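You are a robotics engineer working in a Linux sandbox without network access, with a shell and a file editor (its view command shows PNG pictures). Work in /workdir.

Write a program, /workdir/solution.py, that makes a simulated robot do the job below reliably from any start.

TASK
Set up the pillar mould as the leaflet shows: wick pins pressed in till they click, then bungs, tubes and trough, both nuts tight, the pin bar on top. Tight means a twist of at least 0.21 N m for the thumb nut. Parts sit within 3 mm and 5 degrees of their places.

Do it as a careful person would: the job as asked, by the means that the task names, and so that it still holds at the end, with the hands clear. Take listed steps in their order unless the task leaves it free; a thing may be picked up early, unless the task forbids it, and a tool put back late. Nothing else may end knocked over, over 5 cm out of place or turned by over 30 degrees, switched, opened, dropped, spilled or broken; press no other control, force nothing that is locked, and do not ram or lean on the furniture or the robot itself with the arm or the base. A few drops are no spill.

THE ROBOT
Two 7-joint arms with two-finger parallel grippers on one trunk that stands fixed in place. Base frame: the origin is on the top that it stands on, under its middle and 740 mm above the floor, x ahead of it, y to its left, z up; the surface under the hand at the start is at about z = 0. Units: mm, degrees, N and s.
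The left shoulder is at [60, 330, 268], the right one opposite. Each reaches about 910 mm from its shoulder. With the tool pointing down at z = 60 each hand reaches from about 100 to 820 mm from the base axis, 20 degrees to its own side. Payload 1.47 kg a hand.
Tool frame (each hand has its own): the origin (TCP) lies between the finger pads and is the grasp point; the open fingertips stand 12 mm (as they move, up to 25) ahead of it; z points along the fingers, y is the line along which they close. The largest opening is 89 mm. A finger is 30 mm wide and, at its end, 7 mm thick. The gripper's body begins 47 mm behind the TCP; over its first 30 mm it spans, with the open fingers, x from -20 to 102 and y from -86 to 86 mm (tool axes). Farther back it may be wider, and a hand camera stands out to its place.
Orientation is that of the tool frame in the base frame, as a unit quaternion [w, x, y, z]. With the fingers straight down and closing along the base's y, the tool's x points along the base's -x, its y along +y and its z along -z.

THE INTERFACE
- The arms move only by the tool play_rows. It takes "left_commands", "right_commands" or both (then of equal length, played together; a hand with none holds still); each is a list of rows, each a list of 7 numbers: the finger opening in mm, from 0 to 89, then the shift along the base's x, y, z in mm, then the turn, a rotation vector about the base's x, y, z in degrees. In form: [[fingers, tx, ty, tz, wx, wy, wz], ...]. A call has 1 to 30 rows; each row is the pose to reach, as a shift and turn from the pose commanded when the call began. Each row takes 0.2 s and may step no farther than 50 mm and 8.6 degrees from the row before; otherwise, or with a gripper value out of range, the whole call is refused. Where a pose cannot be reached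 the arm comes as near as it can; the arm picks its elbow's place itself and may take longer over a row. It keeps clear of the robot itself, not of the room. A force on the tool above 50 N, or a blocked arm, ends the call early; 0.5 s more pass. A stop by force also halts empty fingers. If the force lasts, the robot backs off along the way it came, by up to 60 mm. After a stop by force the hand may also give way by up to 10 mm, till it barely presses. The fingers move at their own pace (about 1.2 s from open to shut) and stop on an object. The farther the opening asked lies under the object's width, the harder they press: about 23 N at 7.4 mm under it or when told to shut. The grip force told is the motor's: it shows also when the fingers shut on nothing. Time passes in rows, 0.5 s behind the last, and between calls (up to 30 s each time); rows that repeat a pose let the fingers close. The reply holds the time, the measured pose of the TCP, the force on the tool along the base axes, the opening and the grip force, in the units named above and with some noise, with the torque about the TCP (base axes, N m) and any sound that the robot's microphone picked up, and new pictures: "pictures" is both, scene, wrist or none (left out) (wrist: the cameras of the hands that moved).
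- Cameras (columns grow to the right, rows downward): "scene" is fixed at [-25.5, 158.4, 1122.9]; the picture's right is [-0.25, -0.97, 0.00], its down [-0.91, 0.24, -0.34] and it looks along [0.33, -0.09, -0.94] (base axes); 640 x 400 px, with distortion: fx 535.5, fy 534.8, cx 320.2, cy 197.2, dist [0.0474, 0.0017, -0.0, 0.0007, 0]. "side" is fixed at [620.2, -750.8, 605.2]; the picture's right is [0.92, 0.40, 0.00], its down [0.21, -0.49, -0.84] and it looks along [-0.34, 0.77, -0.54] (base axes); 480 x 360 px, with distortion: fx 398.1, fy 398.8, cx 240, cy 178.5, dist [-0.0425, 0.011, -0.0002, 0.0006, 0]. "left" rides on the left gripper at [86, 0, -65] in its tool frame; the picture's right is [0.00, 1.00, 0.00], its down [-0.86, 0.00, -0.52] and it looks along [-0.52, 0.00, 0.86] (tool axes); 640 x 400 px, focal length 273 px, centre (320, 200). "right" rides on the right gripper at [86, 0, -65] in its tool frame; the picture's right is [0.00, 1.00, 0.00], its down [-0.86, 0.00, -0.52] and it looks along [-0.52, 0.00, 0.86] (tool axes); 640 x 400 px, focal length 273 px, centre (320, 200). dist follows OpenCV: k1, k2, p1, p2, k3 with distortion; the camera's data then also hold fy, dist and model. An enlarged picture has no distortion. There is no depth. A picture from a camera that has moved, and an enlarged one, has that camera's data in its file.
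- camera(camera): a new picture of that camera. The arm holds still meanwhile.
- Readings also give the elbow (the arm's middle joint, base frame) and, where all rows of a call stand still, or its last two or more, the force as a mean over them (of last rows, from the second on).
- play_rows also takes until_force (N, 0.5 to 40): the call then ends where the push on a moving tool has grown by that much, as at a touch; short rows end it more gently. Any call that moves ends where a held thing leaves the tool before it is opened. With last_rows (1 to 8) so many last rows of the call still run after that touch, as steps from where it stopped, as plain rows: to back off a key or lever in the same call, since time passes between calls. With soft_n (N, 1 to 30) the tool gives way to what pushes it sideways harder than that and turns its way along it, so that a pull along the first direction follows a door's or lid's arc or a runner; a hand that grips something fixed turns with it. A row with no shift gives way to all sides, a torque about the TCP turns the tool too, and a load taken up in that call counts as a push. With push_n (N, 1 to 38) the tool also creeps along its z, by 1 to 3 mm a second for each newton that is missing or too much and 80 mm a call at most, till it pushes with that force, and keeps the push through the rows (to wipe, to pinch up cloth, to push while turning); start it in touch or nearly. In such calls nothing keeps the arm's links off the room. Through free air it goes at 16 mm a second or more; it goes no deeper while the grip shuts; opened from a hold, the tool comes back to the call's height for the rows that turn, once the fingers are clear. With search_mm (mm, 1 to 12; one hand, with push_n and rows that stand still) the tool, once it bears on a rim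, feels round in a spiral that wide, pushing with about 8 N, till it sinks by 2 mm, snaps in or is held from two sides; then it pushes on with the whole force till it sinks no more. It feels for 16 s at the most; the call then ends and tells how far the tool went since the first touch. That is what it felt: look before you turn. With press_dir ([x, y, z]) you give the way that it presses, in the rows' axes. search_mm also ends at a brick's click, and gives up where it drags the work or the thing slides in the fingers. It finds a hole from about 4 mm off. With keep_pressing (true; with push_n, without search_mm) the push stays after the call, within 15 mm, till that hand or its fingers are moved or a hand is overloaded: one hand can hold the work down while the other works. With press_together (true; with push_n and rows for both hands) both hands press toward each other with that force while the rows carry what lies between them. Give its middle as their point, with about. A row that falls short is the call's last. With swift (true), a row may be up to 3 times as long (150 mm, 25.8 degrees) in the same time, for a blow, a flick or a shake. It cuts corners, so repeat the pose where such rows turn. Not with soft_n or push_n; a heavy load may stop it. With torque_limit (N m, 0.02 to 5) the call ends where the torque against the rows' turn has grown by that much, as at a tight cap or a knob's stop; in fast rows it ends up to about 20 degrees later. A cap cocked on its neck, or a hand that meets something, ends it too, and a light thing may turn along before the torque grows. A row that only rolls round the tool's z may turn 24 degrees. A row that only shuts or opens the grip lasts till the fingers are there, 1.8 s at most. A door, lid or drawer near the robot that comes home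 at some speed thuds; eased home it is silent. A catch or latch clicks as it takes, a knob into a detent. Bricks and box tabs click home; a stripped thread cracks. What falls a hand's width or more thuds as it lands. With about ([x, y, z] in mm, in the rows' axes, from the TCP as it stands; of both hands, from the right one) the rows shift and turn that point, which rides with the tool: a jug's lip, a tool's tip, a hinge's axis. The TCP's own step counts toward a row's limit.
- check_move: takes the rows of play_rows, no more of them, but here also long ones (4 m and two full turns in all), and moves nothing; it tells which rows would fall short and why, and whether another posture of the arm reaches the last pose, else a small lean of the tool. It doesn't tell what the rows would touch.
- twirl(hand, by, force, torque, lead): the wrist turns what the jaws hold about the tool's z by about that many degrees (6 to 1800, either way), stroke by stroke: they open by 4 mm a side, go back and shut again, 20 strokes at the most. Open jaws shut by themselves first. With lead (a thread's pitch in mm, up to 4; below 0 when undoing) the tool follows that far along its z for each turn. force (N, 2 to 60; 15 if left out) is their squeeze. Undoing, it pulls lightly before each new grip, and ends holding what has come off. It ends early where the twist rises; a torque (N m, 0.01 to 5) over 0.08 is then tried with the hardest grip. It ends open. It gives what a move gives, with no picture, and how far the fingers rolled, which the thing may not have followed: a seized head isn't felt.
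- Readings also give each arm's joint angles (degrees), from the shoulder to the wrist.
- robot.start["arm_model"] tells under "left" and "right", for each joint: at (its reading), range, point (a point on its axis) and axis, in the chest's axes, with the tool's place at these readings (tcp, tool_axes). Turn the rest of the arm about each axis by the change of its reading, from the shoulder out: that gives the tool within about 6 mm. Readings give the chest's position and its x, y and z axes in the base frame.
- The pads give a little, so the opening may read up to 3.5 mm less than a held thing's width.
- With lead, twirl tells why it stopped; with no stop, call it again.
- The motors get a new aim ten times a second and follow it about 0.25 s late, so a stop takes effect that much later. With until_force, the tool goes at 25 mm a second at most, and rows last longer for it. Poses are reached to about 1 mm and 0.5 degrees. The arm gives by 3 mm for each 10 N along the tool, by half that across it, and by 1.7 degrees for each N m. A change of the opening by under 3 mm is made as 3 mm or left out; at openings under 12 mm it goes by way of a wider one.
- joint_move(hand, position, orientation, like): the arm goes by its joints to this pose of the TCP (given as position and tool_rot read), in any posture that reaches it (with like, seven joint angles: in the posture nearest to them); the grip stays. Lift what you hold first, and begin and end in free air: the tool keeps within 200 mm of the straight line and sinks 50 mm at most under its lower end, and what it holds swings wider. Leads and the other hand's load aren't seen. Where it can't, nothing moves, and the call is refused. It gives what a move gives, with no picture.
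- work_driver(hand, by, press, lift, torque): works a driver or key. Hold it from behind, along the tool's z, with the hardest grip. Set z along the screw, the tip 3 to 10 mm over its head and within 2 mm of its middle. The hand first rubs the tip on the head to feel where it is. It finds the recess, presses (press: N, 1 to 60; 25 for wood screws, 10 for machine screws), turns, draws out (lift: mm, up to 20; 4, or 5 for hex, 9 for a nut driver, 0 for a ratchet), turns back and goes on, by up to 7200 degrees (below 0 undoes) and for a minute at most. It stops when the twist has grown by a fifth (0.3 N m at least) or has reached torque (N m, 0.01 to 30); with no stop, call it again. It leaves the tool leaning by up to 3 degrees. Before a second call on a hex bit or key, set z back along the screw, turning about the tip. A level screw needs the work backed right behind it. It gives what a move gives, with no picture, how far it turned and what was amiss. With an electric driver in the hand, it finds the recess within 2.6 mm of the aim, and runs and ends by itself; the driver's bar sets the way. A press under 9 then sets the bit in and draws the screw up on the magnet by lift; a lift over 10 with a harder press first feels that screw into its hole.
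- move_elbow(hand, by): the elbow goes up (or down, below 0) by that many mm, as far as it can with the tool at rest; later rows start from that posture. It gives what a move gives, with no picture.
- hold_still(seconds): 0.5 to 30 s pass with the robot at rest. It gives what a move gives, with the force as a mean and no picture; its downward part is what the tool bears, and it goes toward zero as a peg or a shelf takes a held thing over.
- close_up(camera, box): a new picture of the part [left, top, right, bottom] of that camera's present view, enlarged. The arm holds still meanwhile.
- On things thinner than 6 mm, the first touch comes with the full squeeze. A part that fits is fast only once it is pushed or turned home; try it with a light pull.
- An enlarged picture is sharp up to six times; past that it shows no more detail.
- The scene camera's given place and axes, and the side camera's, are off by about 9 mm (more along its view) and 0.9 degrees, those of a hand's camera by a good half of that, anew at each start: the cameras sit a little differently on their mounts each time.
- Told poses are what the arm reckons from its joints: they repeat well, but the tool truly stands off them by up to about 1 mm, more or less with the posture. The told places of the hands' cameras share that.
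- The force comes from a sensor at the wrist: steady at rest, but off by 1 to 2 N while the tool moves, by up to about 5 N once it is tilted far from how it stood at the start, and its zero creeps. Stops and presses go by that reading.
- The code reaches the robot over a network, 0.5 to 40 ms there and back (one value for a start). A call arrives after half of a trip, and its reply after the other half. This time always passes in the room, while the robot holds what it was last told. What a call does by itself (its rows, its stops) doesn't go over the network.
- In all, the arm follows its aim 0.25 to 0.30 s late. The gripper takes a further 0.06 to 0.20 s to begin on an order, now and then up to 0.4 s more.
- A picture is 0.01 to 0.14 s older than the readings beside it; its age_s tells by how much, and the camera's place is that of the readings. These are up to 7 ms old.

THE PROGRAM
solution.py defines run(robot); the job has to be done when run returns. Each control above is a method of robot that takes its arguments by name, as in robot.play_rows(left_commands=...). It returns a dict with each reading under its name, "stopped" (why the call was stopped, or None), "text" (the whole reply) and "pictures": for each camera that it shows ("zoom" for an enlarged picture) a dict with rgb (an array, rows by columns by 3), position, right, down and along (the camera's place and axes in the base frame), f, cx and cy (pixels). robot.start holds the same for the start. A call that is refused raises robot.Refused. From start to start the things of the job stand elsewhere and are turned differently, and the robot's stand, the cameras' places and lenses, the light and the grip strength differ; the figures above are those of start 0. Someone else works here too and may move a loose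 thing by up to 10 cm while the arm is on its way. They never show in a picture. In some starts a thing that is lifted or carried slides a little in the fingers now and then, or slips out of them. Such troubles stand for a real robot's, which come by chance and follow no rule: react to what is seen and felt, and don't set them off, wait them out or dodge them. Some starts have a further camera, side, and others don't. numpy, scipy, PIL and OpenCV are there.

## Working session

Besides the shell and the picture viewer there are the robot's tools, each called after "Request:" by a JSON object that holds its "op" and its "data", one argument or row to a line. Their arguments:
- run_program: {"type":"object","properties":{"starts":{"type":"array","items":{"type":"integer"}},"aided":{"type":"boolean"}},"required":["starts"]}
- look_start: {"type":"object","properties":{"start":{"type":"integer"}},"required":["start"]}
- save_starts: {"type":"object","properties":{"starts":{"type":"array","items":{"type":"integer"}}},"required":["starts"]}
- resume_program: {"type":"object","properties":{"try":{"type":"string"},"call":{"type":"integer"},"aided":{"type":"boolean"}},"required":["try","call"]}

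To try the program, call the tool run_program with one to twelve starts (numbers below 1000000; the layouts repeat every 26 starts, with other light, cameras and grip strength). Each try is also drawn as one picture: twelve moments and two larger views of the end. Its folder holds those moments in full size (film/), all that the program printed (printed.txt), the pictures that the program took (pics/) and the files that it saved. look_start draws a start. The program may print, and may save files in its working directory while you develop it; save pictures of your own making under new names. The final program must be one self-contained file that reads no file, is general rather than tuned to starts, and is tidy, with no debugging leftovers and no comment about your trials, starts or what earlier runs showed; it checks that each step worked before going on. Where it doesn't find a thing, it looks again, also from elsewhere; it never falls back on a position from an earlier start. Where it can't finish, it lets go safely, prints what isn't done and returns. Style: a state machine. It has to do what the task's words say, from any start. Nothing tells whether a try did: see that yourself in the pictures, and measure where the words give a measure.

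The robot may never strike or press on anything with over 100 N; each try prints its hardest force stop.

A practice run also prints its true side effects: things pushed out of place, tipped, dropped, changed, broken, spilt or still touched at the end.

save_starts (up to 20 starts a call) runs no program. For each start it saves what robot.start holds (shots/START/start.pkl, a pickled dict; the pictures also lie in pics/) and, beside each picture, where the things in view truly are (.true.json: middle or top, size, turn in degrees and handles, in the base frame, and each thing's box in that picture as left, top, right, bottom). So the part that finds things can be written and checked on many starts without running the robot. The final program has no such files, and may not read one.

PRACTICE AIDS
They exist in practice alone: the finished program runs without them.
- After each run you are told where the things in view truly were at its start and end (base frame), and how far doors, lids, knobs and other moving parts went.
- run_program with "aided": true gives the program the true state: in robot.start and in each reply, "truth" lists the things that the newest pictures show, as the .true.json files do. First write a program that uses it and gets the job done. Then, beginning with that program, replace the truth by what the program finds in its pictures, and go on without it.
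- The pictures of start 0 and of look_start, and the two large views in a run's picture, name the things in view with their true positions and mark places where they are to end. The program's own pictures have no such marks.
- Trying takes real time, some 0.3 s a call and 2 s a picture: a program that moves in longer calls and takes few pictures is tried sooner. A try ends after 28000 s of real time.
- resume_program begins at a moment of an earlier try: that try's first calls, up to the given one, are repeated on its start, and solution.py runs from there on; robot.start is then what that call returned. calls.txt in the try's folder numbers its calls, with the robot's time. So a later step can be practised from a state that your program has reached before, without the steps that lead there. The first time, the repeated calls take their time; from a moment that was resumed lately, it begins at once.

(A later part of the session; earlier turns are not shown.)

```bash
cd /workdir; cat src/f_job.py
```

```text
# ---------------------------------------------------------------- the job

NUDGES = sorted(((x, y, 0.0) for x in np.arange(-4.5, 4.6, 1.5) for y in (-1.5, 0.0, 1.5)), key=lambda one: np.hypot(one[0], 1.4 * one[1]))
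LONG_NUDGES = sorted(((x, y, yaw) for x in (0.0, -1.5, 1.5) for y in (0.0, -1.5, 1.5) for yaw in (0.0, -0.6, 0.6)),
                     key=lambda one: np.linalg.norm(np.multiply(one, [1, 1, 2.4])))
PRESSES = ((7, 0, 0), (12, 0, 0), (15, 0, 0), (16, 0, -2), (16, 0, 2), (18, 0, 4), (18, 0, -4), (20, 0, -6), (20, 0, 0), (20, 0, 6),
           (22, 2, 0), (22, -2, 0))
TURNS = {PIN: lambda slot: -abs(slot), TUBE: lambda slot: -slot}    # the order in which the places are filled
FEEDS = {PIN: (19.5, 10, 3), BUNG: (135.5, 132, 2), TUBE: (19, 12, 6), TROUGH: (109, 101, 4), NUT: (122, 112, 3), BAR: (125, 118, 2.5)}


class Job:
    """The state machine: each state is a method that returns the next one."""

    def __init__(self, robot):
        self.robot, self.ear = robot, Ear()
        self.left, self.right = self.hands = Hand(robot, "left", self.ear), Hand(robot, "right", self.ear)
        self.room = Room(self.hands)
        self.planner = Rescuer(self.room, [])
        self.hand = self.kind = self.slot = self.plan = self.hold = self.target = self.lost = self.found = None
        self.parked, self.tries, self.pressed = set(), Counter(), Counter()
        self.nudges = {kind: cycle(LONG_NUDGES) for kind in (TROUGH, BAR)}

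    def run(self):
        state = self.survey
        while state:
            try:
                state = state()
            except Slipped:
                state = self.recover
            except (Stuck, self.robot.Refused) as reason:
                print("Stopped:", reason)
                state = None
        self.withdraw()

    def count(self, step, most):
        """Counts the tries at a step, and gives up after too many."""
        self.tries[step] += 1
        if self.tries[step] > most:
            raise Stuck(f"{step} did not work")

    def doubtful_pins(self):
        """The places of the pins on the mould, as long as not all of them have been heard to be home."""
        slots = [slot for kind, slot in self.room.fitted if kind is PIN]
        if self.ear.home >= len(slots):
            self.pressed.clear()
            return []
        return sorted(slots, key=lambda slot: (self.pressed[slot], abs(slot - self.slot)))

    # ------------------------------------------------------------ getting about

    def travel(self, hand, place, tool):
        """Takes the hand to a pose at carrying height or over it, with the other arm out of the way."""
        other = self.right if hand is self.left else self.left
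        if other not in self.parked:
            self.park(other)
        self.parked.discard(hand)
        return self.go(hand, place, tool)

    def go(self, hand, place, tool):
        """Rises, draws out to where the arm can swing, swings, and goes in to the pose; False where it falls short."""
        self.leg(hand, hand.move, at(hand.aim, max(hand.aim[2], CARRY_HEIGHT)), hand.aim_tool)
        if apart(hand.aim, place) > 60 or np.linalg.norm(turn_of(tool @ hand.aim_tool.T)) > 20:
            here, there = self.room.staging(hand, hand.aim, hand.aim_tool), self.room.staging(hand, place, tool)
            if there is None:
                return False
            if here is not None:
                self.leg(hand, hand.move, here, hand.aim_tool)
            ways = np.linspace(hand.joints, hand.posture(there, tool), 10)[1:-1]
            if not (all(self.room.arm_is_clear(hand, way) for way in ways) and self.leg(hand, hand.swing, there, tool)):
                angle = -20 * hand.side
                self.leg(hand, hand.swing, at(hand.shoulder + 330 * heading(angle), CARRY_HEIGHT + 20), attitude(angle + 180))
                if not self.leg(hand, hand.swing, there, tool):
                    return False
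        return self.leg(hand, hand.move, place, tool)

    def leg(self, hand, move, place, tool):
        arrived = hand.is_at(place, tool) or move(place, tool)
        if not arrived and hand.stopped:
            self.count("keeping the arms clear", 2)
        return arrived

    def park(self, hand):
        self.go(hand, *self.room.outlook(hand, 70, lean=0))
        self.parked.add(hand)

    def withdraw(self):
        for hand in self.hands:
            try:
                if hand.loaded:
                    hand.loaded = False
                    hand.feel(at(hand.aim, 25), force=3)
                    hand.grip(self.kind.opening)
                if hand not in self.parked:
                    self.park(hand)
            except (Stuck, self.robot.Refused) as reason:
                print("Stopped:", reason)
        missing = [f"{kind.name} at {slot:+.0f}" for kind in ORDER for slot in kind.slots if (kind, slot) not in self.room.fitted]
        missing += ["a pin is not clicked in"] * bool(self.doubtful_pins())
        print("Not done: " + ", ".join(missing) if missing else "The mould is set up.")

    # ------------------------------------------------------------ looking

    def look_round(self, hand, angles):
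        views = []
        for outward in angles:
            self.go(hand, *self.room.outlook(hand, outward, 330 if outward < -60 else 380))
            views.append(hand.look())
            if hand is self.left and not self.room.base:
                self.room.edge = max(self.room.edge, table_edge(views) - 12)
        hand.wood = np.median([view.wood[:2] for view in views], axis=0)
        for view in views:
            view.wood[:2] = hand.wood
        return views

    def overview(self):
        """Pictures of the whole table."""
        views = []
        for hand in self.hands:
            self.travel(hand, *self.room.outlook(hand, 70))
            views += self.look_round(hand, (70, 28, -15, -42, -75))
        return views

    def go_round(self, place):
        """Takes an open hand to three poses that look at this place, and yields it at each."""
        hand, poses = self.planner.vantages(place)
        for pose in poses:
            if self.travel(hand, *pose):
                if hand.opening < 70:
                    hand.grip(70)
                yield hand

    def view_round(self, place, span):
        """Enlarged pictures of a place from three sides."""
        return [hand.look(place, span) for hand in self.go_round(place)]

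    def calibrate(self, hand, earlier):
        """Fits the camera's mount and the base's pose to the sockets, seen from five sides."""
        base, views = self.room.base, []
        middle = base.point(min(SOCKETS[1:-1], key=lambda along: apart(base.point(along), hand.shoulder)))
        for way, z, lean in ((180, 280, 0), (80, 175, 0), (180, 175, -25), (280, 175, 0), (240, 132, 0)):
            tool = attitude(hand.azimuth(middle) + way, lean)
            if not views:
                self.travel(hand, at(middle, z), tool)
            hand.move(at(middle, max(z, 175)), tool)
            if z >= 175 or hand.feel(at(middle, z)):
                views.append(hand.look(at(middle, BASE.marks.z), 0.46 * (z + 70)))
        hand.move(at(middle, CARRY_HEIGHT))
        for slack in (22, 3):
            sightings = [(view, [(along, view.project(centre)) for along, centre in find_marks(view, base, BASE.marks, slack)])
                         for view in views]
            if sum(bool(pixels) for _, pixels in sightings) < 3:
                raise Stuck("the base's sockets cannot be made out")
            hand.mount, base, misfit = adjust(sightings, base, hand.mount)
        if misfit > 1.0:
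            raise Stuck("the views of the base's sockets disagree")
        self.room.base = Thing(base.centre, base.yaw, BASE)
        for view in earlier:
            view.set_mount(hand.mount)

    def take_stock(self, views):
        """Notes where the loose things are that these views show."""
        room = self.room
        centre, half = np.array([300.0, room.edge - 625, 0.0]), (380, 640)
        if not room.leaflet:
            behind = Pose(room.base.centre + [170, 0, 0], 90.0)
            room.leaflet = next((pose for pose in search(LEAFLET, views, behind.centre, (65, 110)) if abs(pose.yaw - 90) < 15), behind)
        room.loose = [thing for thing in room.loose if thing.kind is PIN or isinstance(thing, Fallen) or thing.centre[2]]
        for kind in (TROUGH, BAR, BLOCK, TUBE, BUNG, NUT):
            wanted = 1 if kind is BLOCK else room.missing(kind)
            for pose in self.unclaimed(search(kind, views, centre, half), kind)[:wanted]:
                if kind is BLOCK and room.block:
                    self.shift(room.block, pose)
                elif kind is BLOCK:
                    room.block = Thing(pose.centre, pose.yaw, BLOCK)
                    room.loose += [Thing(pose.point(along, PIN_FOOT), pose.yaw, PIN) for along in BLOCK.marks.places]
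                else:
                    room.loose.append(Thing(pose.centre, pose.yaw, kind))

    def unclaimed(self, poses, kind, known_as=None):
        """Those of the poses that no other known thing accounts for."""
        others = [other for other in self.room.standing() if other is not known_as and (kind is not BLOCK or other.kind not in (PIN, BLOCK))]
        return [pose for pose in poses
                if all(other.outline_distance(pose.centre) > 6 or other.point(z=other.kind.height)[2] < pose.centre[2] + 6 for other in others)]

    def shift(self, thing, pose):
        """Takes a new pose for a thing; the block's pins go with it."""
        yaw = thing.yaw + wrap(pose.yaw - thing.yaw, 180)
        if thing is self.room.block:
            for pin in (other for other in self.room.loose if other.kind is PIN and not isinstance(other, Fallen)):
                along = (pin.centre - thing.centre) @ heading(thing.yaw)
                pin.centre, pin.yaw = Pose(pose.centre, yaw).point(along, PIN_FOOT), yaw
        thing.centre, thing.yaw = pose.centre, yaw

    def sight(self, thing):
        """Looks for the thing round its known place, and notes where it is; False where it doesn't show."""
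        view = self.hand.look(thing.point(z=thing.kind.height), 125 + thing.kind.length / 3)
        poses = self.unclaimed(search(thing.kind, [view], thing.centre, 115, 0.4), thing.kind, thing)
        for pose in poses:
            if apart(pose.centre, thing.centre) < 9 and abs(wrap(pose.yaw - thing.yaw, 180)) < 6:
                return True
        if poses:
            self.shift(thing, poses[0])
        return bool(poses)

    def gauge(self, pose, marks, near, slack):
        """The pose as its marks round the place near give it, or None."""
        span = 1.6 * marks.radius + slack + (8 if len(marks.places) == 1 else 50)
        return measure(self.hand.look(at(near, pose.centre[2] + marks.z), span), pose, marks, slack)

    def mould_marks(self):
        """The marks that show on the mould before the present part is on."""
        free = tuple(slot for slot in SOCKETS if (self.kind, slot) not in self.room.fitted or self.kind is PIN)
        if self.kind in (PIN, BUNG, TUBE):
            return replace(FLANGES if self.kind is TUBE else BASE.marks, places=free)
        if self.kind is TROUGH:
            return Marks(SOCKETS, TUBE.seat + TUBE.height, TUBE.marks.radius, dark)
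        return replace(TROUGH.marks, z=TROUGH.seat + TROUGH.marks.z, shade=dark)

    def check_base(self):
        """Measures where the base stands now; where its marks don't show, it is taken to be where it was."""
        hand, base, marks = self.hand, self.room.base, self.mould_marks()
        pose = self.gauge(base, marks, base.point(np.clip(self.slot, -100, 100)), 6)
        if not pose:
            if self.kind is NUT:    # from over a stud the fingers may hide the trough
                hand.move(at(hand.aim, 240))
                hand.move(at(base.point(self.slot / 5), 240))
            view = hand.look()
            moved = [Pose(pose.centre, base.yaw + wrap(pose.yaw - base.yaw, 180)) for pose in search(BASE, [view], base.centre, 115, 0.3)[:1]]
            pose = next(filter(None, (measure(view, guess, marks, slack) for guess, slack in zip([base] + moved, (6, 16)))), base)
        base.centre, base.yaw = pose.centre, pose.yaw

    def leads(self, kind, place):
        """Places to look for a lost thing: where it was, where the whole table shows its like, and ever farther round."""
        yield place
        centre, half = np.array([300.0, self.room.edge - 615, 0.0]), (380, 640)
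        poses = []
        if kind is not PIN:
            views = self.overview()
            for like in (kind, LYING_TUBE) if kind is TUBE else (kind,):
                poses += search(like, views, centre, half, 0.25)[:len(kind.slots) + 3]
        yield from sorted((pose.centre for pose in poses if not self.room.accounts_for(Thing(pose.centre, pose.yaw, kind))), key=lambda lead: apart(lead, place))
        for radius, count in ((190, 6), (380, 10)):
            for lead in place + radius * heading(np.arange(count) * 360 / count):
                if (np.abs(lead - centre)[:2] < half).all():
                    yield lead

    def examine(self, kind, place):
        """The thing of this kind round the place that is not yet accounted for, as two rounds of pictures show it, or None."""
        def found(centre, half, strictness):
            views = self.view_round(centre, 0.6 * half + 0.4 * max(kind.length, kind.height) + 20)
            return [thing for thing in locate(kind, views, centre, half, strictness) if not self.room.accounts_for(thing)]

        likely = found(at(place, 12), 130, 0.85 if kind in FLANKS else 0.55)
        return next((thing for lead in likely[:2] for thing in found(lead.middle(), 45, 1.0)), None)

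    def pointing(self, pin):
        """The way that a lying pin points, from close pictures of both its ends: the longer, the surer."""
        ends = [(pin.middle() + way * PIN.height / 2 * pin.axis, way * pin.axis) for way in (1, -1)]
        return sum((outward * pointedness(hand.look(end, 20), end, outward) / 2
                    for hand in self.go_round(pin.middle()) for end, outward in ends), np.zeros(3))

    def lose(self, kind, place, pointing=np.zeros(3)):
        self.lost = kind, at(place, 0), pointing
        return self.hunt

    def doubt(self, thing):
        """Forgets a thing that is not as it was taken to be, and sets out to find it again."""
        self.room.loose.remove(thing)
        return self.lose(thing.kind, thing.middle(), thing.axis * thing.sure if isinstance(thing, Fallen) else np.zeros(3))

    # ------------------------------------------------------------ states

    def survey(self):
        seen = {self.right: self.look_round(self.right, (-15, 28, 70))}
        self.parked.add(self.right)
        seen[self.left] = self.look_round(self.left, (-15, 28, 70, -42, -75))
        poses = search(BASE, sum(seen.values(), []), np.array([330.0, 0.0, 0.0]), (300, 600))
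        if not poses:
< truncated lines 280-340 >
        shown = self.room.block if self.kind is PIN else plan.thing
        before = shown.centre
        if not self.sight(shown) and shown is not self.found:
            return self.look_again if self.kind is PIN else self.doubt(shown)
        if shown.centre is not before:
            return self.choose
        return self.grasp

    def refuse(self):
        """Rules out the present plan for the future: the arm cannot follow it, or it is to be tried only once."""
        self.planner.refused.append((self.hand, self.plan.lean, self.plan.thing.middle(), self.plan.yaw))
        return self.choose

    def grasp(self):
        plan, hand, kind, thing = self.plan, self.hand, self.kind, self.plan.thing
        tool = attitude(plan.yaw, plan.lean)
        backs = -np.sign(plan.lean) * np.outer((0, 5, 10), heading(plan.yaw))    # the arm keeps its distance from its own column
        back = next((back for back in backs if hand.reaches(grasp_path(thing, tool) + back, tool)), None)
        if back is None:
            return self.refuse()
        high, over, grip = grasp_path(thing, tool) + back
        shown, empty = self.room.block if kind is PIN else thing, False
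        if hand.feel(over, tool):
            pose = self.gauge(shown, shown.kind.marks, thing.centre, 11 if shown.kind.long else 8)
            if pose:
                self.shift(shown, pose)
                if kind.long:
                    tool = attitude(plan.yaw + wrap(thing.yaw - plan.yaw, 180), plan.lean)
                high, over, grip = grasp_path(thing, tool) + back
                if hand.feel(over, tool) and hand.feel(grip, tool, 3, 3):
                    hand.grip(max(kind.gap - 14, 0))
                    if abs(hand.gap - kind.gap) < 2.8:
                        return self.lift
                    empty = True
                    hand.grip(kind.opening)
        hindered = "out of reach" in hand.text or "was blocked" in hand.text
        hand.move(at(hand.aim, max(hand.aim[2], over[2])))
        hand.move(high)
        self.refuse()
        return self.doubt(thing) if empty or kind is not PIN and not hindered else self.choose

    def lift(self):
        hand, thing = self.hand, self.plan.thing
        pose = Pose(thing.centre - hand.tool[:, 1] * ((thing.centre - hand.place) @ hand.tool[:, 1]), thing.yaw)
        pose = self.kind.marks and self.gauge(pose, self.kind.marks, pose.centre, 3) or pose
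        self.hold = Pose(hand.tool.T @ (pose.centre - hand.place), pose.yaw - yaw_of(hand.tool))
        self.room.loose.remove(thing)
        hand.loaded = True
        high, over, grip = grasp_path(thing, hand.aim_tool)
        hand.move(hand.aim + over - grip, step=10)
        hand.move(high)
        return self.set_down if self.plan.spot else self.carry

    def take_up(self):
        """Grips a fallen thing where it lies, and lifts it."""
        plan, hand, thing = self.plan, self.hand, self.plan.thing
        tool, high = attitude(plan.yaw, plan.lean), at(plan.grip, CARRY_HEIGHT)
        self.refuse()
        hand.grip(plan.opening)
        if not (self.travel(hand, high, tool) and hand.reaches([plan.grip], tool)):
            return self.choose
        known = min((other for other in self.room.loose if other.kind is thing.kind), key=lambda other: apart(other.middle(), thing.middle()))
        if hand.feel(plan.grip + 25 * UP, tool):
            hand.feel(plan.grip - 1.5 * UP, tool, 3, 2)
        if hand.place[2] < plan.grip[2] + 4:
            if hand.touched and thing.kind is PIN:
                hand.move(hand.aim - 2 * UP)    # else the fingertips ride up over the pin
            hand.grip(max(thing.kind.gap - 14, 0))
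            if hand.opening + 2.5 < hand.gap < thing.kind.width + 3:
                self.hold = Pose(hand.tool.T @ (thing.centre - hand.place) * [1, 0, 1])
                self.room.loose.remove(known)
                hand.loaded = True
                hand.move(hand.aim + 30 * UP, step=10)
                hand.move(high)
                self.slot = self.slot if plan.spot else plan.slot
                return self.stand if plan.spot else self.carry
            hand.grip(plan.opening)
        hand.move(at(hand.aim, CARRY_HEIGHT))
        return self.doubt(known)

    def stand(self):
        """Lowers the thing that was taken up till it meets its rest, lets it settle, and goes to see how it stands."""
        plan, hand = self.plan, self.hand
        tool = attitude(plan.end_yaw, plan.end_lean)
        self.travel(hand, at(plan.drop, CARRY_HEIGHT), tool)
        if hand.feel(at(hand.aim, plan.drop[2] + 25)):
            hand.feel(at(hand.aim, plan.drop[2] + (0.5 if self.kind is PIN else -8)), force=2.5, step=2)
        place = hand.place + plan.spot.middle() - plan.drop
        hand.grip(plan.opening + 6)
        hand.move(hand.aim + 40 * UP, step=10)
        hand.move(at(hand.aim, CARRY_HEIGHT))
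        return self.lose(self.kind, place, plan.thing.sure * plan.spot.axis if self.kind is PIN else np.zeros(3))

    def shove(self):
        """Moves a thing toward the open with the shut fingers, and goes to see where it is then."""
        plan, hand = self.plan, self.hand
        tool = attitude(plan.yaw, plan.lean)
        self.refuse()
        hand.grip(0)
        if not (self.travel(hand, at(plan.start, CARRY_HEIGHT), tool) and hand.reaches([plan.start, plan.start + plan.stroke], tool)):
            return self.choose
        if hand.feel(plan.start + 25 * UP, tool):
            hand.feel(plan.start - 8 * UP * plan.on_top, tool, 3, 2)
        if hand.place[2] < plan.start[2] + 12:
            if hand.touched and plan.on_top:
                hand.wipe(plan.stroke, 5)
            else:
                hand.feel(hand.aim + plan.stroke, force=6, step=4)
        hand.move(at(hand.aim, CARRY_HEIGHT))
        return self.doubt(plan.thing)

    def held(self):
        """Where the thing in the hand is."""
        return Pose(self.hand.place + self.hand.tool @ self.hold.centre, yaw_of(self.hand.tool) + self.hold.yaw)

    def has_slid(self):
        """Whether the held thing's marks show that it has moved in the fingers."""
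        pose = self.held()
        if self.kind is PIN:
            return False
        seen = self.gauge(pose, self.kind.marks, pose.centre, 6)
        return not seen or apart(seen.centre, pose.centre) > 1.3 or abs(wrap(seen.yaw - pose.yaw)) > 0.6

    def set_down(self):
        """Stands the held thing on the table: on the spot that was planned, where it came from, or on another free one."""
        plan, hand = self.plan, self.hand
        known = [(spot, yaw) for spot, yaw in ((plan.spot, plan.end_yaw), (plan.thing, plan.yaw)) if spot and not spot.centre[2]]
        for spot, yaw in chain(known, islice(self.planner.landings(hand, plan.thing, plan.end_lean), 0, 40, 8)):
            tool = attitude(yaw, plan.end_lean)
            high, over, grip = grasp_path(spot, tool)
            if self.travel(hand, high, tool) and hand.reaches([over, grip], tool):
                if hand.feel(over + 20 * UP):
                    hand.feel(at(over, (spot.centre - tool @ self.hold.centre)[2] - 4), force=3, step=2)
                if hand.touched and self.held().centre[2] < 26:
                    thing = Thing(at(self.held().centre, 0), self.held().yaw, self.kind)
                    self.room.loose.append(thing)
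                    hand.grip(self.kind.opening)
                    hand.move(at(hand.aim, hand.aim[2] + over[2] - grip[2]))
                    hand.move(high)
                    return self.doubt(thing) if self.kind is PIN else self.choose
                hand.move(high)
            self.planner.refused.append((hand, plan.lean, spot.centre, yaw))
        raise Stuck(f"the {self.kind.name} cannot be set down")

    def over_slot(self, foot):
        """The pose of the tool that holds the part over its place with its foot at this height."""
        yaw = self.plan.end_yaw
        if self.kind.long:
            yaw += wrap(self.target.yaw - self.hold.yaw - yaw, 180)
        tool = attitude(yaw, self.plan.end_lean)
        return at(self.target.centre, foot) - tool @ self.hold.centre, tool

    def carry(self):
        """Takes the part over its place, and measures that place afresh."""
        hand, kind, base = self.hand, self.kind, self.room.base
        self.target = self.room.seated(kind, self.slot, 0.0)
        place, tool = self.over_slot(kind.above)
        asides = [way * (100 + kind.width / 2) * heading(base.yaw + 90) * kind.long for way in (1, -1)]
        asides.sort(key=lambda aside: apart(base.centre + aside, self.plan.thing.centre))
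        if not any(self.travel(hand, at(place + aside, CARRY_HEIGHT), tool) for aside in asides):
            raise Stuck("the mould is out of reach")
        if not kind.long:
            hand.feel(at(place, max(place[2], 190)), tool)
        if self.has_slid():
            return self.set_down
        self.check_base()
        self.target = self.room.seated(kind, self.slot, 0.0)
        return self.feed

    def feed(self):
        """Lowers the part into its place, feeling round for it where it meets an edge."""
        hand, kind = self.hand, self.kind
        through, bottom, force = FEEDS[kind]
        self.ear.last = None
        if kind.long:
            place, level = self.over_slot(kind.above)
            hand.move(at(place, hand.aim[2]), level)
        for number, (along, across, yaw) in enumerate(islice(self.nudges.get(kind, NUDGES), len(LONG_NUDGES))):
            place, level = self.over_slot(kind.above)
            top, tool = Pose(place, yaw_of(level)).point(along, 0, across), turn([0, 0, yaw]) @ level
            hand.move(at(top, hand.aim[2]), tool)
            if hand.feel(top, tool):
                hand.move(top, tool)
                if kind is not TUBE or hand.feel(top - (kind.above - bottom - 26) * UP, tool, force):
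                    hand.feel(top - (kind.above - bottom) * UP, tool, force, 2)
                if kind is NUT and self.held().centre[2] > through:
                    hand.wipe(np.zeros(3), 9, search_mm=4)
                if self.held().centre[2] < through:
                    return {PIN: self.press, NUT: self.tighten}.get(kind, self.let_go)
            early = hand.aim[2] > top[2] - 2
            hand.move(at(hand.aim, max(top[2], hand.aim[2] + 14 * early)), step=15)
            if kind is PIN and (early or number % 6 == 1):
                self.sound_out_pin()
            elif kind is not PIN and self.has_slid():
                break
        hand.move(at(hand.aim, CARRY_HEIGHT))
        return self.set_down

    def sound_out_pin(self):
        """Finds how far the held pin stands out of the fingers by touching the base with it."""
        hand = self.hand
        start = hand.aim
        beside = start + 20 * heading(self.room.base.yaw + 90)
        hand.feel(beside + 8 * UP)
        if not hand.feel(beside - (self.held().centre[2] + 4) * UP, force=3, step=2.5):
            self.hold.centre = self.hold.centre + hand.tool.T @ UP * (BASE.height - self.held().centre[2])
        hand.move(at(beside, self.over_slot(PIN.above)[0][2]))

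    def press(self):
        """Presses the pin home till it clicks, rocking it about its foot where it stands askew."""
        hand, foot = self.hand, at(self.target.centre, PIN.seat)
        tool = self.over_slot(PIN.seat)[1]
        hand.loaded = False
        for force, *angles in PRESSES:
            if not (any(angles) and (BAR, 0.0) in self.room.fitted):
                rock = turn(np.array(angles) @ heading(yaw_of(tool) + np.array([0, 90])))
                hand.push(foot - rock @ tool @ self.hold.centre, rock @ tool, force)
            if self.ear.last == "snap":
                break
        return self.let_go

    def tighten(self):
        hand = self.hand
        hand.grip(NUT.opening - 4)
        hand.move(at(hand.aim, 159))
        for _ in range(12):
            hand.twirl(by=720, force=15, torque=0.3, lead=1.5)
            if "rose to the torque" in hand.text:
                return self.let_go
            if hand.gap < NUT.gap / 2:
                return self.lose(NUT, hand.place)
            hand.move(at(hand.aim, max(hand.aim[2], 153.5)))
        raise Stuck("the nut does not tighten")

    def let_go(self):
        hand, kind = self.hand, self.kind
        if hand.opening < kind.gap + 8:
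            hand.grip(kind.opening)
        self.room.fitted.add((kind, self.slot))
        hand.move(at(hand.aim, max(hand.aim[2] + 20, 190)), step=20)
        seat = self.room.seated(kind, self.slot)
        marks = replace(FLANGES, places=MIDDLE, z=FLANGES.z - BUNG.seat) if kind is BUNG else kind.marks
        marks = replace(marks, shade=dark) if kind is TROUGH else marks
        seen = seat if kind is PIN else self.gauge(seat, marks, seat.centre, 8)
        hand.move(at(hand.aim, CARRY_HEIGHT))
        if seen and apart(seen.centre, seat.centre) < 4 or kind is NUT:
            return self.choose
        self.room.fitted.remove((kind, self.slot))
        return self.lose(kind, seat.centre)

    def reseat(self):
        """Takes hold of the pin that is likeliest to have sprung out, to press it home again."""
        self.kind, self.slot = PIN, self.doubtful_pins()[0]
        self.pressed[self.slot] += 1
        self.count(f"pressing the pin at {self.slot:+.0f} home", 12)
        pin = self.target = self.room.seated(PIN, self.slot)
        plan = self.plan = self.planner.on_mould(pin)
        hand, tool = plan.hand, attitude(plan.yaw)
        self.hand = hand
        tops = [kind.seat + kind.height + 4 for kind, slot in self.room.fitted if kind.long or kind is TUBE]
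        grip = at(pin.centre, max(PIN.seat + PIN.tip, *tops, 0) + finger_reach(PIN.gap))
        self.travel(hand, at(grip, CARRY_HEIGHT), tool)
        hand.grip(PIN.opening + 10)
        hand.feel(at(grip, 185))
        hand.feel(grip, force=3, step=3)
        self.ear.last = None
        hand.grip(0)
        self.hold = Pose(hand.tool.T @ (pin.centre - hand.place))
        if hand.gap < PIN.gap / 2:
            self.room.fitted.remove((PIN, self.slot))
            hand.grip(PIN.opening)
            return self.lose(PIN, pin.centre)
        return self.press

    def recover(self):
        """After a slip: checks whether the thing has dropped into its place or back into its hole, or else looks for it."""
        hand, kind, origin, place = self.hand, self.kind, self.plan.thing, self.held().centre
        print(f"The {kind.name} slipped out of the fingers.")
        hand.grip(kind.opening)
        if kind is not NUT and not self.plan.spot and apart(place, self.room.base.point(self.slot)) < 10:
            return self.let_go
        hand.move(at(hand.aim, CARRY_HEIGHT))
        if kind is PIN and not isinstance(origin, Fallen) and apart(place, origin.centre) < 10:
            self.room.loose.append(origin)
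            return self.choose
        return self.lose(kind, place)


def run(robot):
    Job(robot).run()
```

```bash
cd /workdir; sed -n 276,345p src/f_job.py; cat src/d_arm.py
```

```text
        self.parked.add(self.right)
        seen[self.left] = self.look_round(self.left, (-15, 28, 70, -42, -75))
        poses = search(BASE, sum(seen.values(), []), np.array([330.0, 0.0, 0.0]), (300, 600))
        if not poses:
            raise Stuck("the mould's base is not to be seen")
        self.room.base = Thing(poses[0].centre, poses[0].yaw, BASE)
        self.calibrate(self.left, seen[self.left])
        self.room.edge = table_edge(seen[self.left])
        self.park(self.left)
        self.parked.discard(self.right)
        seen[self.right] += self.look_round(self.right, (-42, -75))
        self.calibrate(self.right, seen[self.right])
        self.take_stock(sum(seen.values(), []))
        return self.choose

    def look_again(self):
        self.take_stock(self.overview())
        return self.lose(self.kind, self.room.base.centre) if self.room.missing(self.kind) else self.choose

    def hunt(self):
        """Finds a lost thing, and notes how it lies or that it has dropped into its place."""
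        room, (kind, place, pointing) = self.room, self.lost
        thing = self.found = next(filter(None, (self.examine(kind, lead) for lead in self.leads(kind, place))), None)
        if thing:
            slot = min(kind.slots, key=lambda slot: apart(thing.middle(), room.base.point(slot)))
            miss = thing.middle() - room.seated(kind, slot).middle()
            if kind not in (PIN, NUT) and not isinstance(thing, Fallen) and np.hypot(*miss[:2]) < 5 and (abs(miss[2]) < 3 or kind is BUNG):
                room.fitted.add((kind, slot))
            elif kind is PIN and isinstance(thing, Fallen):
                room.loose.append(room.settled(thing, pointing + self.pointing(thing)))
            else:
                room.loose.append(thing)
        return self.choose

    def choose(self):
        room, planner = self.room, self.planner
        if any(self.pressed[slot] < 3 for slot in self.doubtful_pins()):
            return self.reseat
        todo = [(kind, slot) for kind in ORDER for slot in sorted(kind.slots, key=TURNS.get(kind)) if (kind, slot) not in room.fitted]
        if not todo:
            return None
        self.kind, self.slot = todo[0]
        self.count(f"fitting the {self.kind.name} at {self.slot:+.0f}", 24)
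        self.plan = next(filter(None, self.plans()), None)
        if not self.plan:
            self.count(f"finding a {self.kind.name} within reach for {self.slot:+.0f}", 2)
            return self.look_again
        self.hand, self.kind = self.plan.hand, self.plan.thing.kind
        return {Rescue: self.take_up, Shove: self.shove}.get(type(self.plan), self.approach)

    def plans(self):
        """What may be done next, the most pressing first."""
        planner = self.planner
        for thing in self.room.loose:
            if isinstance(thing, Fallen):
                yield planner.rescue(thing) or planner.shove(thing)
        yield planner.make_room(self.kind) or planner.plan(self.kind, self.slot)
        yield from (planner.shove(thing) for thing in self.room.loose if thing.kind is self.kind is not PIN and not isinstance(thing, Fallen))

    def approach(self):
        plan, hand = self.plan, self.hand
        tool = attitude(plan.yaw, plan.lean)
        if not self.travel(hand, grasp_path(plan.thing, tool)[0], tool):
            return self.refuse()
        hand.grip(plan.thing.kind.opening)
        shown = self.room.block if self.kind is PIN else plan.thing
        before = shown.centre
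        if not self.sight(shown) and shown is not self.found:
            return self.look_again if self.kind is PIN else self.doubt(shown)
        if shown.centre is not before:
# ---------------------------------------------------------------- the arms

class Chain:
    """One arm's kinematics, from the model that the robot gives at the start."""

    def __init__(self, start, name):
        model, chest = start["arm_model"][name], np.array(start["chest position"], float)
        to_base = np.array(start["chest axes"], float).T
        self.zero, self.limits = np.array(model["at"], float), np.array(model["range"], float)
        self.points = np.array(model["point"], float) @ to_base.T + chest
        self.axes = np.array(model["axis"], float) @ to_base.T
        self.axes /= np.linalg.norm(self.axes, axis=1, keepdims=True)
        self.tcp = to_base @ model["tcp"] + chest
        self.tool = Rotation.from_matrix(to_base @ np.array(model["tool_axes"], float).T).as_matrix()

    def forward(self, joints):
        """The joints' points and axes, the TCP and the tool's axes at these angles."""
        turns = turn(self.axes * (joints - self.zero)[:, None])
        spin, shift, points, axes = np.eye(3), np.zeros(3), [], []
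        for point, axis, own in zip(self.points, self.axes, turns):
            points.append(spin @ point + shift)
            axes.append(spin @ axis)
            spin = spin @ own
            shift = points[-1] - spin @ point
        return np.array(points), np.array(axes), spin @ self.tcp + shift, spin @ self.tool

    def inverse(self, place, tool, seed, locked=2):
        """Angles near the seed that reach the pose without rolling the upper arm, or None."""
        joints = np.array(seed, float)
        freedom = np.where(np.arange(7) == locked, 0.02, 1.0)
        for _ in range(40):
            points, axes, tcp, now = self.forward(joints)
            miss = np.r_[(place - tcp) / 300, np.radians(turn_of(tool @ now.T))]
            if np.linalg.norm(miss) < 1e-3:
                joints[6] = wrap(joints[6])
                inside = (joints > self.limits[:, 0] + 2) & (joints < self.limits[:, 1] - 2)
                return joints if inside.all() else None
            slope = np.vstack([np.cross(axes, tcp - points).T / 300, axes.T]) * freedom
            step = np.degrees(freedom * (slope.T @ np.linalg.solve(slope @ slope.T + 1e-3 * np.eye(6), miss)))
            joints += step * min(1.0, 25 / np.abs(step).max())
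        return None


class Stuck(Exception):
    """The job cannot go on."""


class Slipped(Exception):
    """The held thing has left the fingers."""


class Ear:
    """Keeps count of the pins that are home by their sounds: a snap as one goes in, a pop as one springs out."""

    def __init__(self):
        self.home, self.last = 0, None

    def hear(self, text):
        for self.last in re.findall(r"snap|pop", " ".join(re.findall(r"heard: (.*)", text))):
            self.home += 1 if self.last == "snap" else -1


class Hand:
    """One arm with its gripper and camera. It keeps the pose last commanded as its aim."""

    def __init__(self, robot, name, ear):
        self.robot, self.name, self.side = robot, name, 1 if name == "left" else -1
        self.chain = Chain(robot.start, name)
        self.shoulder = at(self.chain.points[0], 0)
        self.mount, self.wood, self.opening, self.loaded, self.ear = np.zeros(6), None, 89.0, False, ear
        self.read(robot.start)
        self.aim, self.aim_tool = self.place, self.tool

    def read(self, reply):
        w, x, y, z = reply[self.name + "_tool_rot"]
        self.place, self.tool = np.array(reply[self.name + "_position"], float), Rotation.from_quat([x, y, z, w]).as_matrix()
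        self.joints, self.gap = np.array(reply[self.name + "_joint angles"], float), reply[self.name + "_finger_gap"]
        self.stopped, self.text = reply["stopped"], reply["text"]
        self.touched = "as much as was asked" in self.text
        self.ear.hear(self.text)
        if self.loaded and ("left the tool" in self.text or self.gap < self.opening + 1.5):
            self.aim, self.aim_tool, self.loaded = self.place, self.tool, False
            raise Slipped

    def follow(self, reply, place, tool, straight=True):
        """Takes in the reply to a move toward this pose, and tells whether the hand got there.

        The motors ignore the last millimetre of a move, so only a miss across its way corrects the aim.
        """
        way = place - self.aim
        self.read(reply)
        miss, twist = self.place - place, turn_of(self.tool @ tool.T)
        short = way * (miss @ way) / max(way @ way, 1.0)
        arrived = not self.stopped and np.linalg.norm(miss) < 4 and np.linalg.norm(twist) < 2
        if arrived:
            trust = (0.3 if np.linalg.norm(miss - short) < 1 else 0.7) * (straight and np.linalg.norm(way) > 5)
            self.aim, self.aim_tool = place + trust * (miss - short), turn(trust * twist) @ tool
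        elif self.touched and np.linalg.norm(twist) < 2:
            self.aim, self.aim_tool = place + short, tool
        else:
            self.aim, self.aim_tool = self.place, self.tool
        return arrived

    def is_at(self, place, tool):
        return np.linalg.norm(place - self.aim) < 1.5 and np.linalg.norm(turn_of(tool @ self.aim_tool.T)) < 0.7

    def eye(self):
        return self.place + self.tool @ (CAMERA_AT + self.mount[:3])

    def azimuth(self, place):
        return bearing(place - self.shoulder)

    def posture(self, place, tool):
        """The joint angles for this pose with the arm in an upright plane, or None."""
        return self.chain.inverse(place, tool, [-self.side * self.azimuth(place), -10, 0, 140, 0, 50, 0])

    def row(self, place, tool):
        return [float(value) for value in (self.opening, *(place - self.aim), *turn_of(tool @ self.aim_tool.T))]

    def reaches(self, places, tool):
        reply = self.robot.check_move(**{self.name + "_commands": [self.row(place, tool) for place in places]})
        return "fall short" not in reply["text"]

    def move(self, place, tool=None, step=40.0, **options):
        """Goes straight to the pose, step mm a row; False where it was stopped or fell short."""
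        tool = self.aim_tool if tool is None else tool
        while True:
            whole = np.array(self.row(place, tool))
            if np.abs(whole[1:]).max() < 0.12:
                return True
            count = int(max(1, np.ceil(np.linalg.norm(whole[1:4]) / step), np.ceil(np.linalg.norm(whole[4:]) / 7.5)))
            rows = [np.r_[whole[0], whole[1:] * k / count] for k in range(1, min(count, 30) + 1)]
            reply = self.robot.play_rows(**{self.name + "_commands": [row.tolist() for row in rows]}, **options)
            arrived = self.follow(reply, self.aim + rows[-1][1:4], turn(rows[-1][4:]) @ self.aim_tool)
            if not arrived or count <= 30:
                return arrived

    def feel(self, place, tool=None, force=4.0, step=5.0):
        """Goes slowly to the pose; False where it touched something on the way."""
        return self.move(place, tool, step, until_force=force)

    def push(self, place, tool, force):
        """Presses down for a moment, steering back to this pose, off which the load bends the arm."""
        shift, twist = at(place - self.place, 0), turn_of(tool @ self.tool.T)
        rows = [[self.opening, *map(float, share * np.r_[shift, twist])] for share in (0.4, 0.8, 1, 1)]
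        self.read(self.robot.play_rows(**{self.name + "_commands": rows}, push_n=force, press_dir=[0, 0, -1]))
        self.aim, self.aim_tool = at(self.aim + shift, self.place[2]), turn(twist) @ self.aim_tool

    def wipe(self, stroke, force, **options):
        """Moves level by this stroke while it presses down."""
        shares = np.r_[0, 0, np.linspace(0, 1, int(np.clip(np.linalg.norm(stroke) / 2.5, 2, 28)))]
        rows = [[self.opening, *map(float, share * stroke), 0.0, 0.0, 0.0] for share in shares]
        self.read(self.robot.play_rows(**{self.name + "_commands": rows}, push_n=force, press_dir=[0, 0, -1], **options))
        self.aim, self.aim_tool = self.place, self.tool

    def swing(self, place, tool):
        """Goes by the joints to the pose; False where the arm finds no way."""
        x, y, z, w = Rotation.from_matrix(tool).as_quat().tolist()
        try:
            reply = self.robot.joint_move(hand=self.name, position=place.tolist(), orientation=[w, x, y, z],
                                          like=self.posture(place, tool).tolist())
        except self.robot.Refused:
            self.stopped = None
            return False
        if not reply["stopped"]:
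            self.read(reply)
            reply = self.robot.hold_still(seconds=0.5)
        return self.follow(reply, place, tool, straight=False)

    def grip(self, opening):
        self.opening, self.loaded = float(opening), False
        self.read(self.robot.play_rows(**{self.name + "_commands": [self.row(self.aim, self.aim_tool)] * 2}))

    def twirl(self, **options):
        self.read(self.robot.twirl(hand=self.name, **options))
        self.aim, self.aim_tool, self.opening = self.place, self.tool, float(self.gap)

    def look(self, target=None, span=None):
        """A picture: the whole view, or enlarged so that it shows span mm round the target."""
        seen = None if target is None else (turn(self.mount[3:]) @ CAMERA_AXES
                                            @ (self.tool.T @ (target - self.place) - CAMERA_AT - self.mount[:3]))
        size = 40 if seen is None else int(np.clip(np.ceil(FOCAL * span / max(seen[2], 1) / 5), 7, 40))
        if size == 40:
            reply = self.robot.camera(camera=self.name)
        else:
            half = size * np.array([8, 5])
            middle = np.clip(PICTURE / 2 + FOCAL * seen[:2] / seen[2], half, PICTURE - half).astype(int)
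            reply = self.robot.close_up(camera=self.name, box=[*map(int, middle - half), *map(int, middle + half)])
        view = View(reply["pictures"][self.name if size == 40 else "zoom"], self.place, self.gap, self.mount)
        if self.wood is not None:
            view.wood[:2] = self.wood
        return view
```

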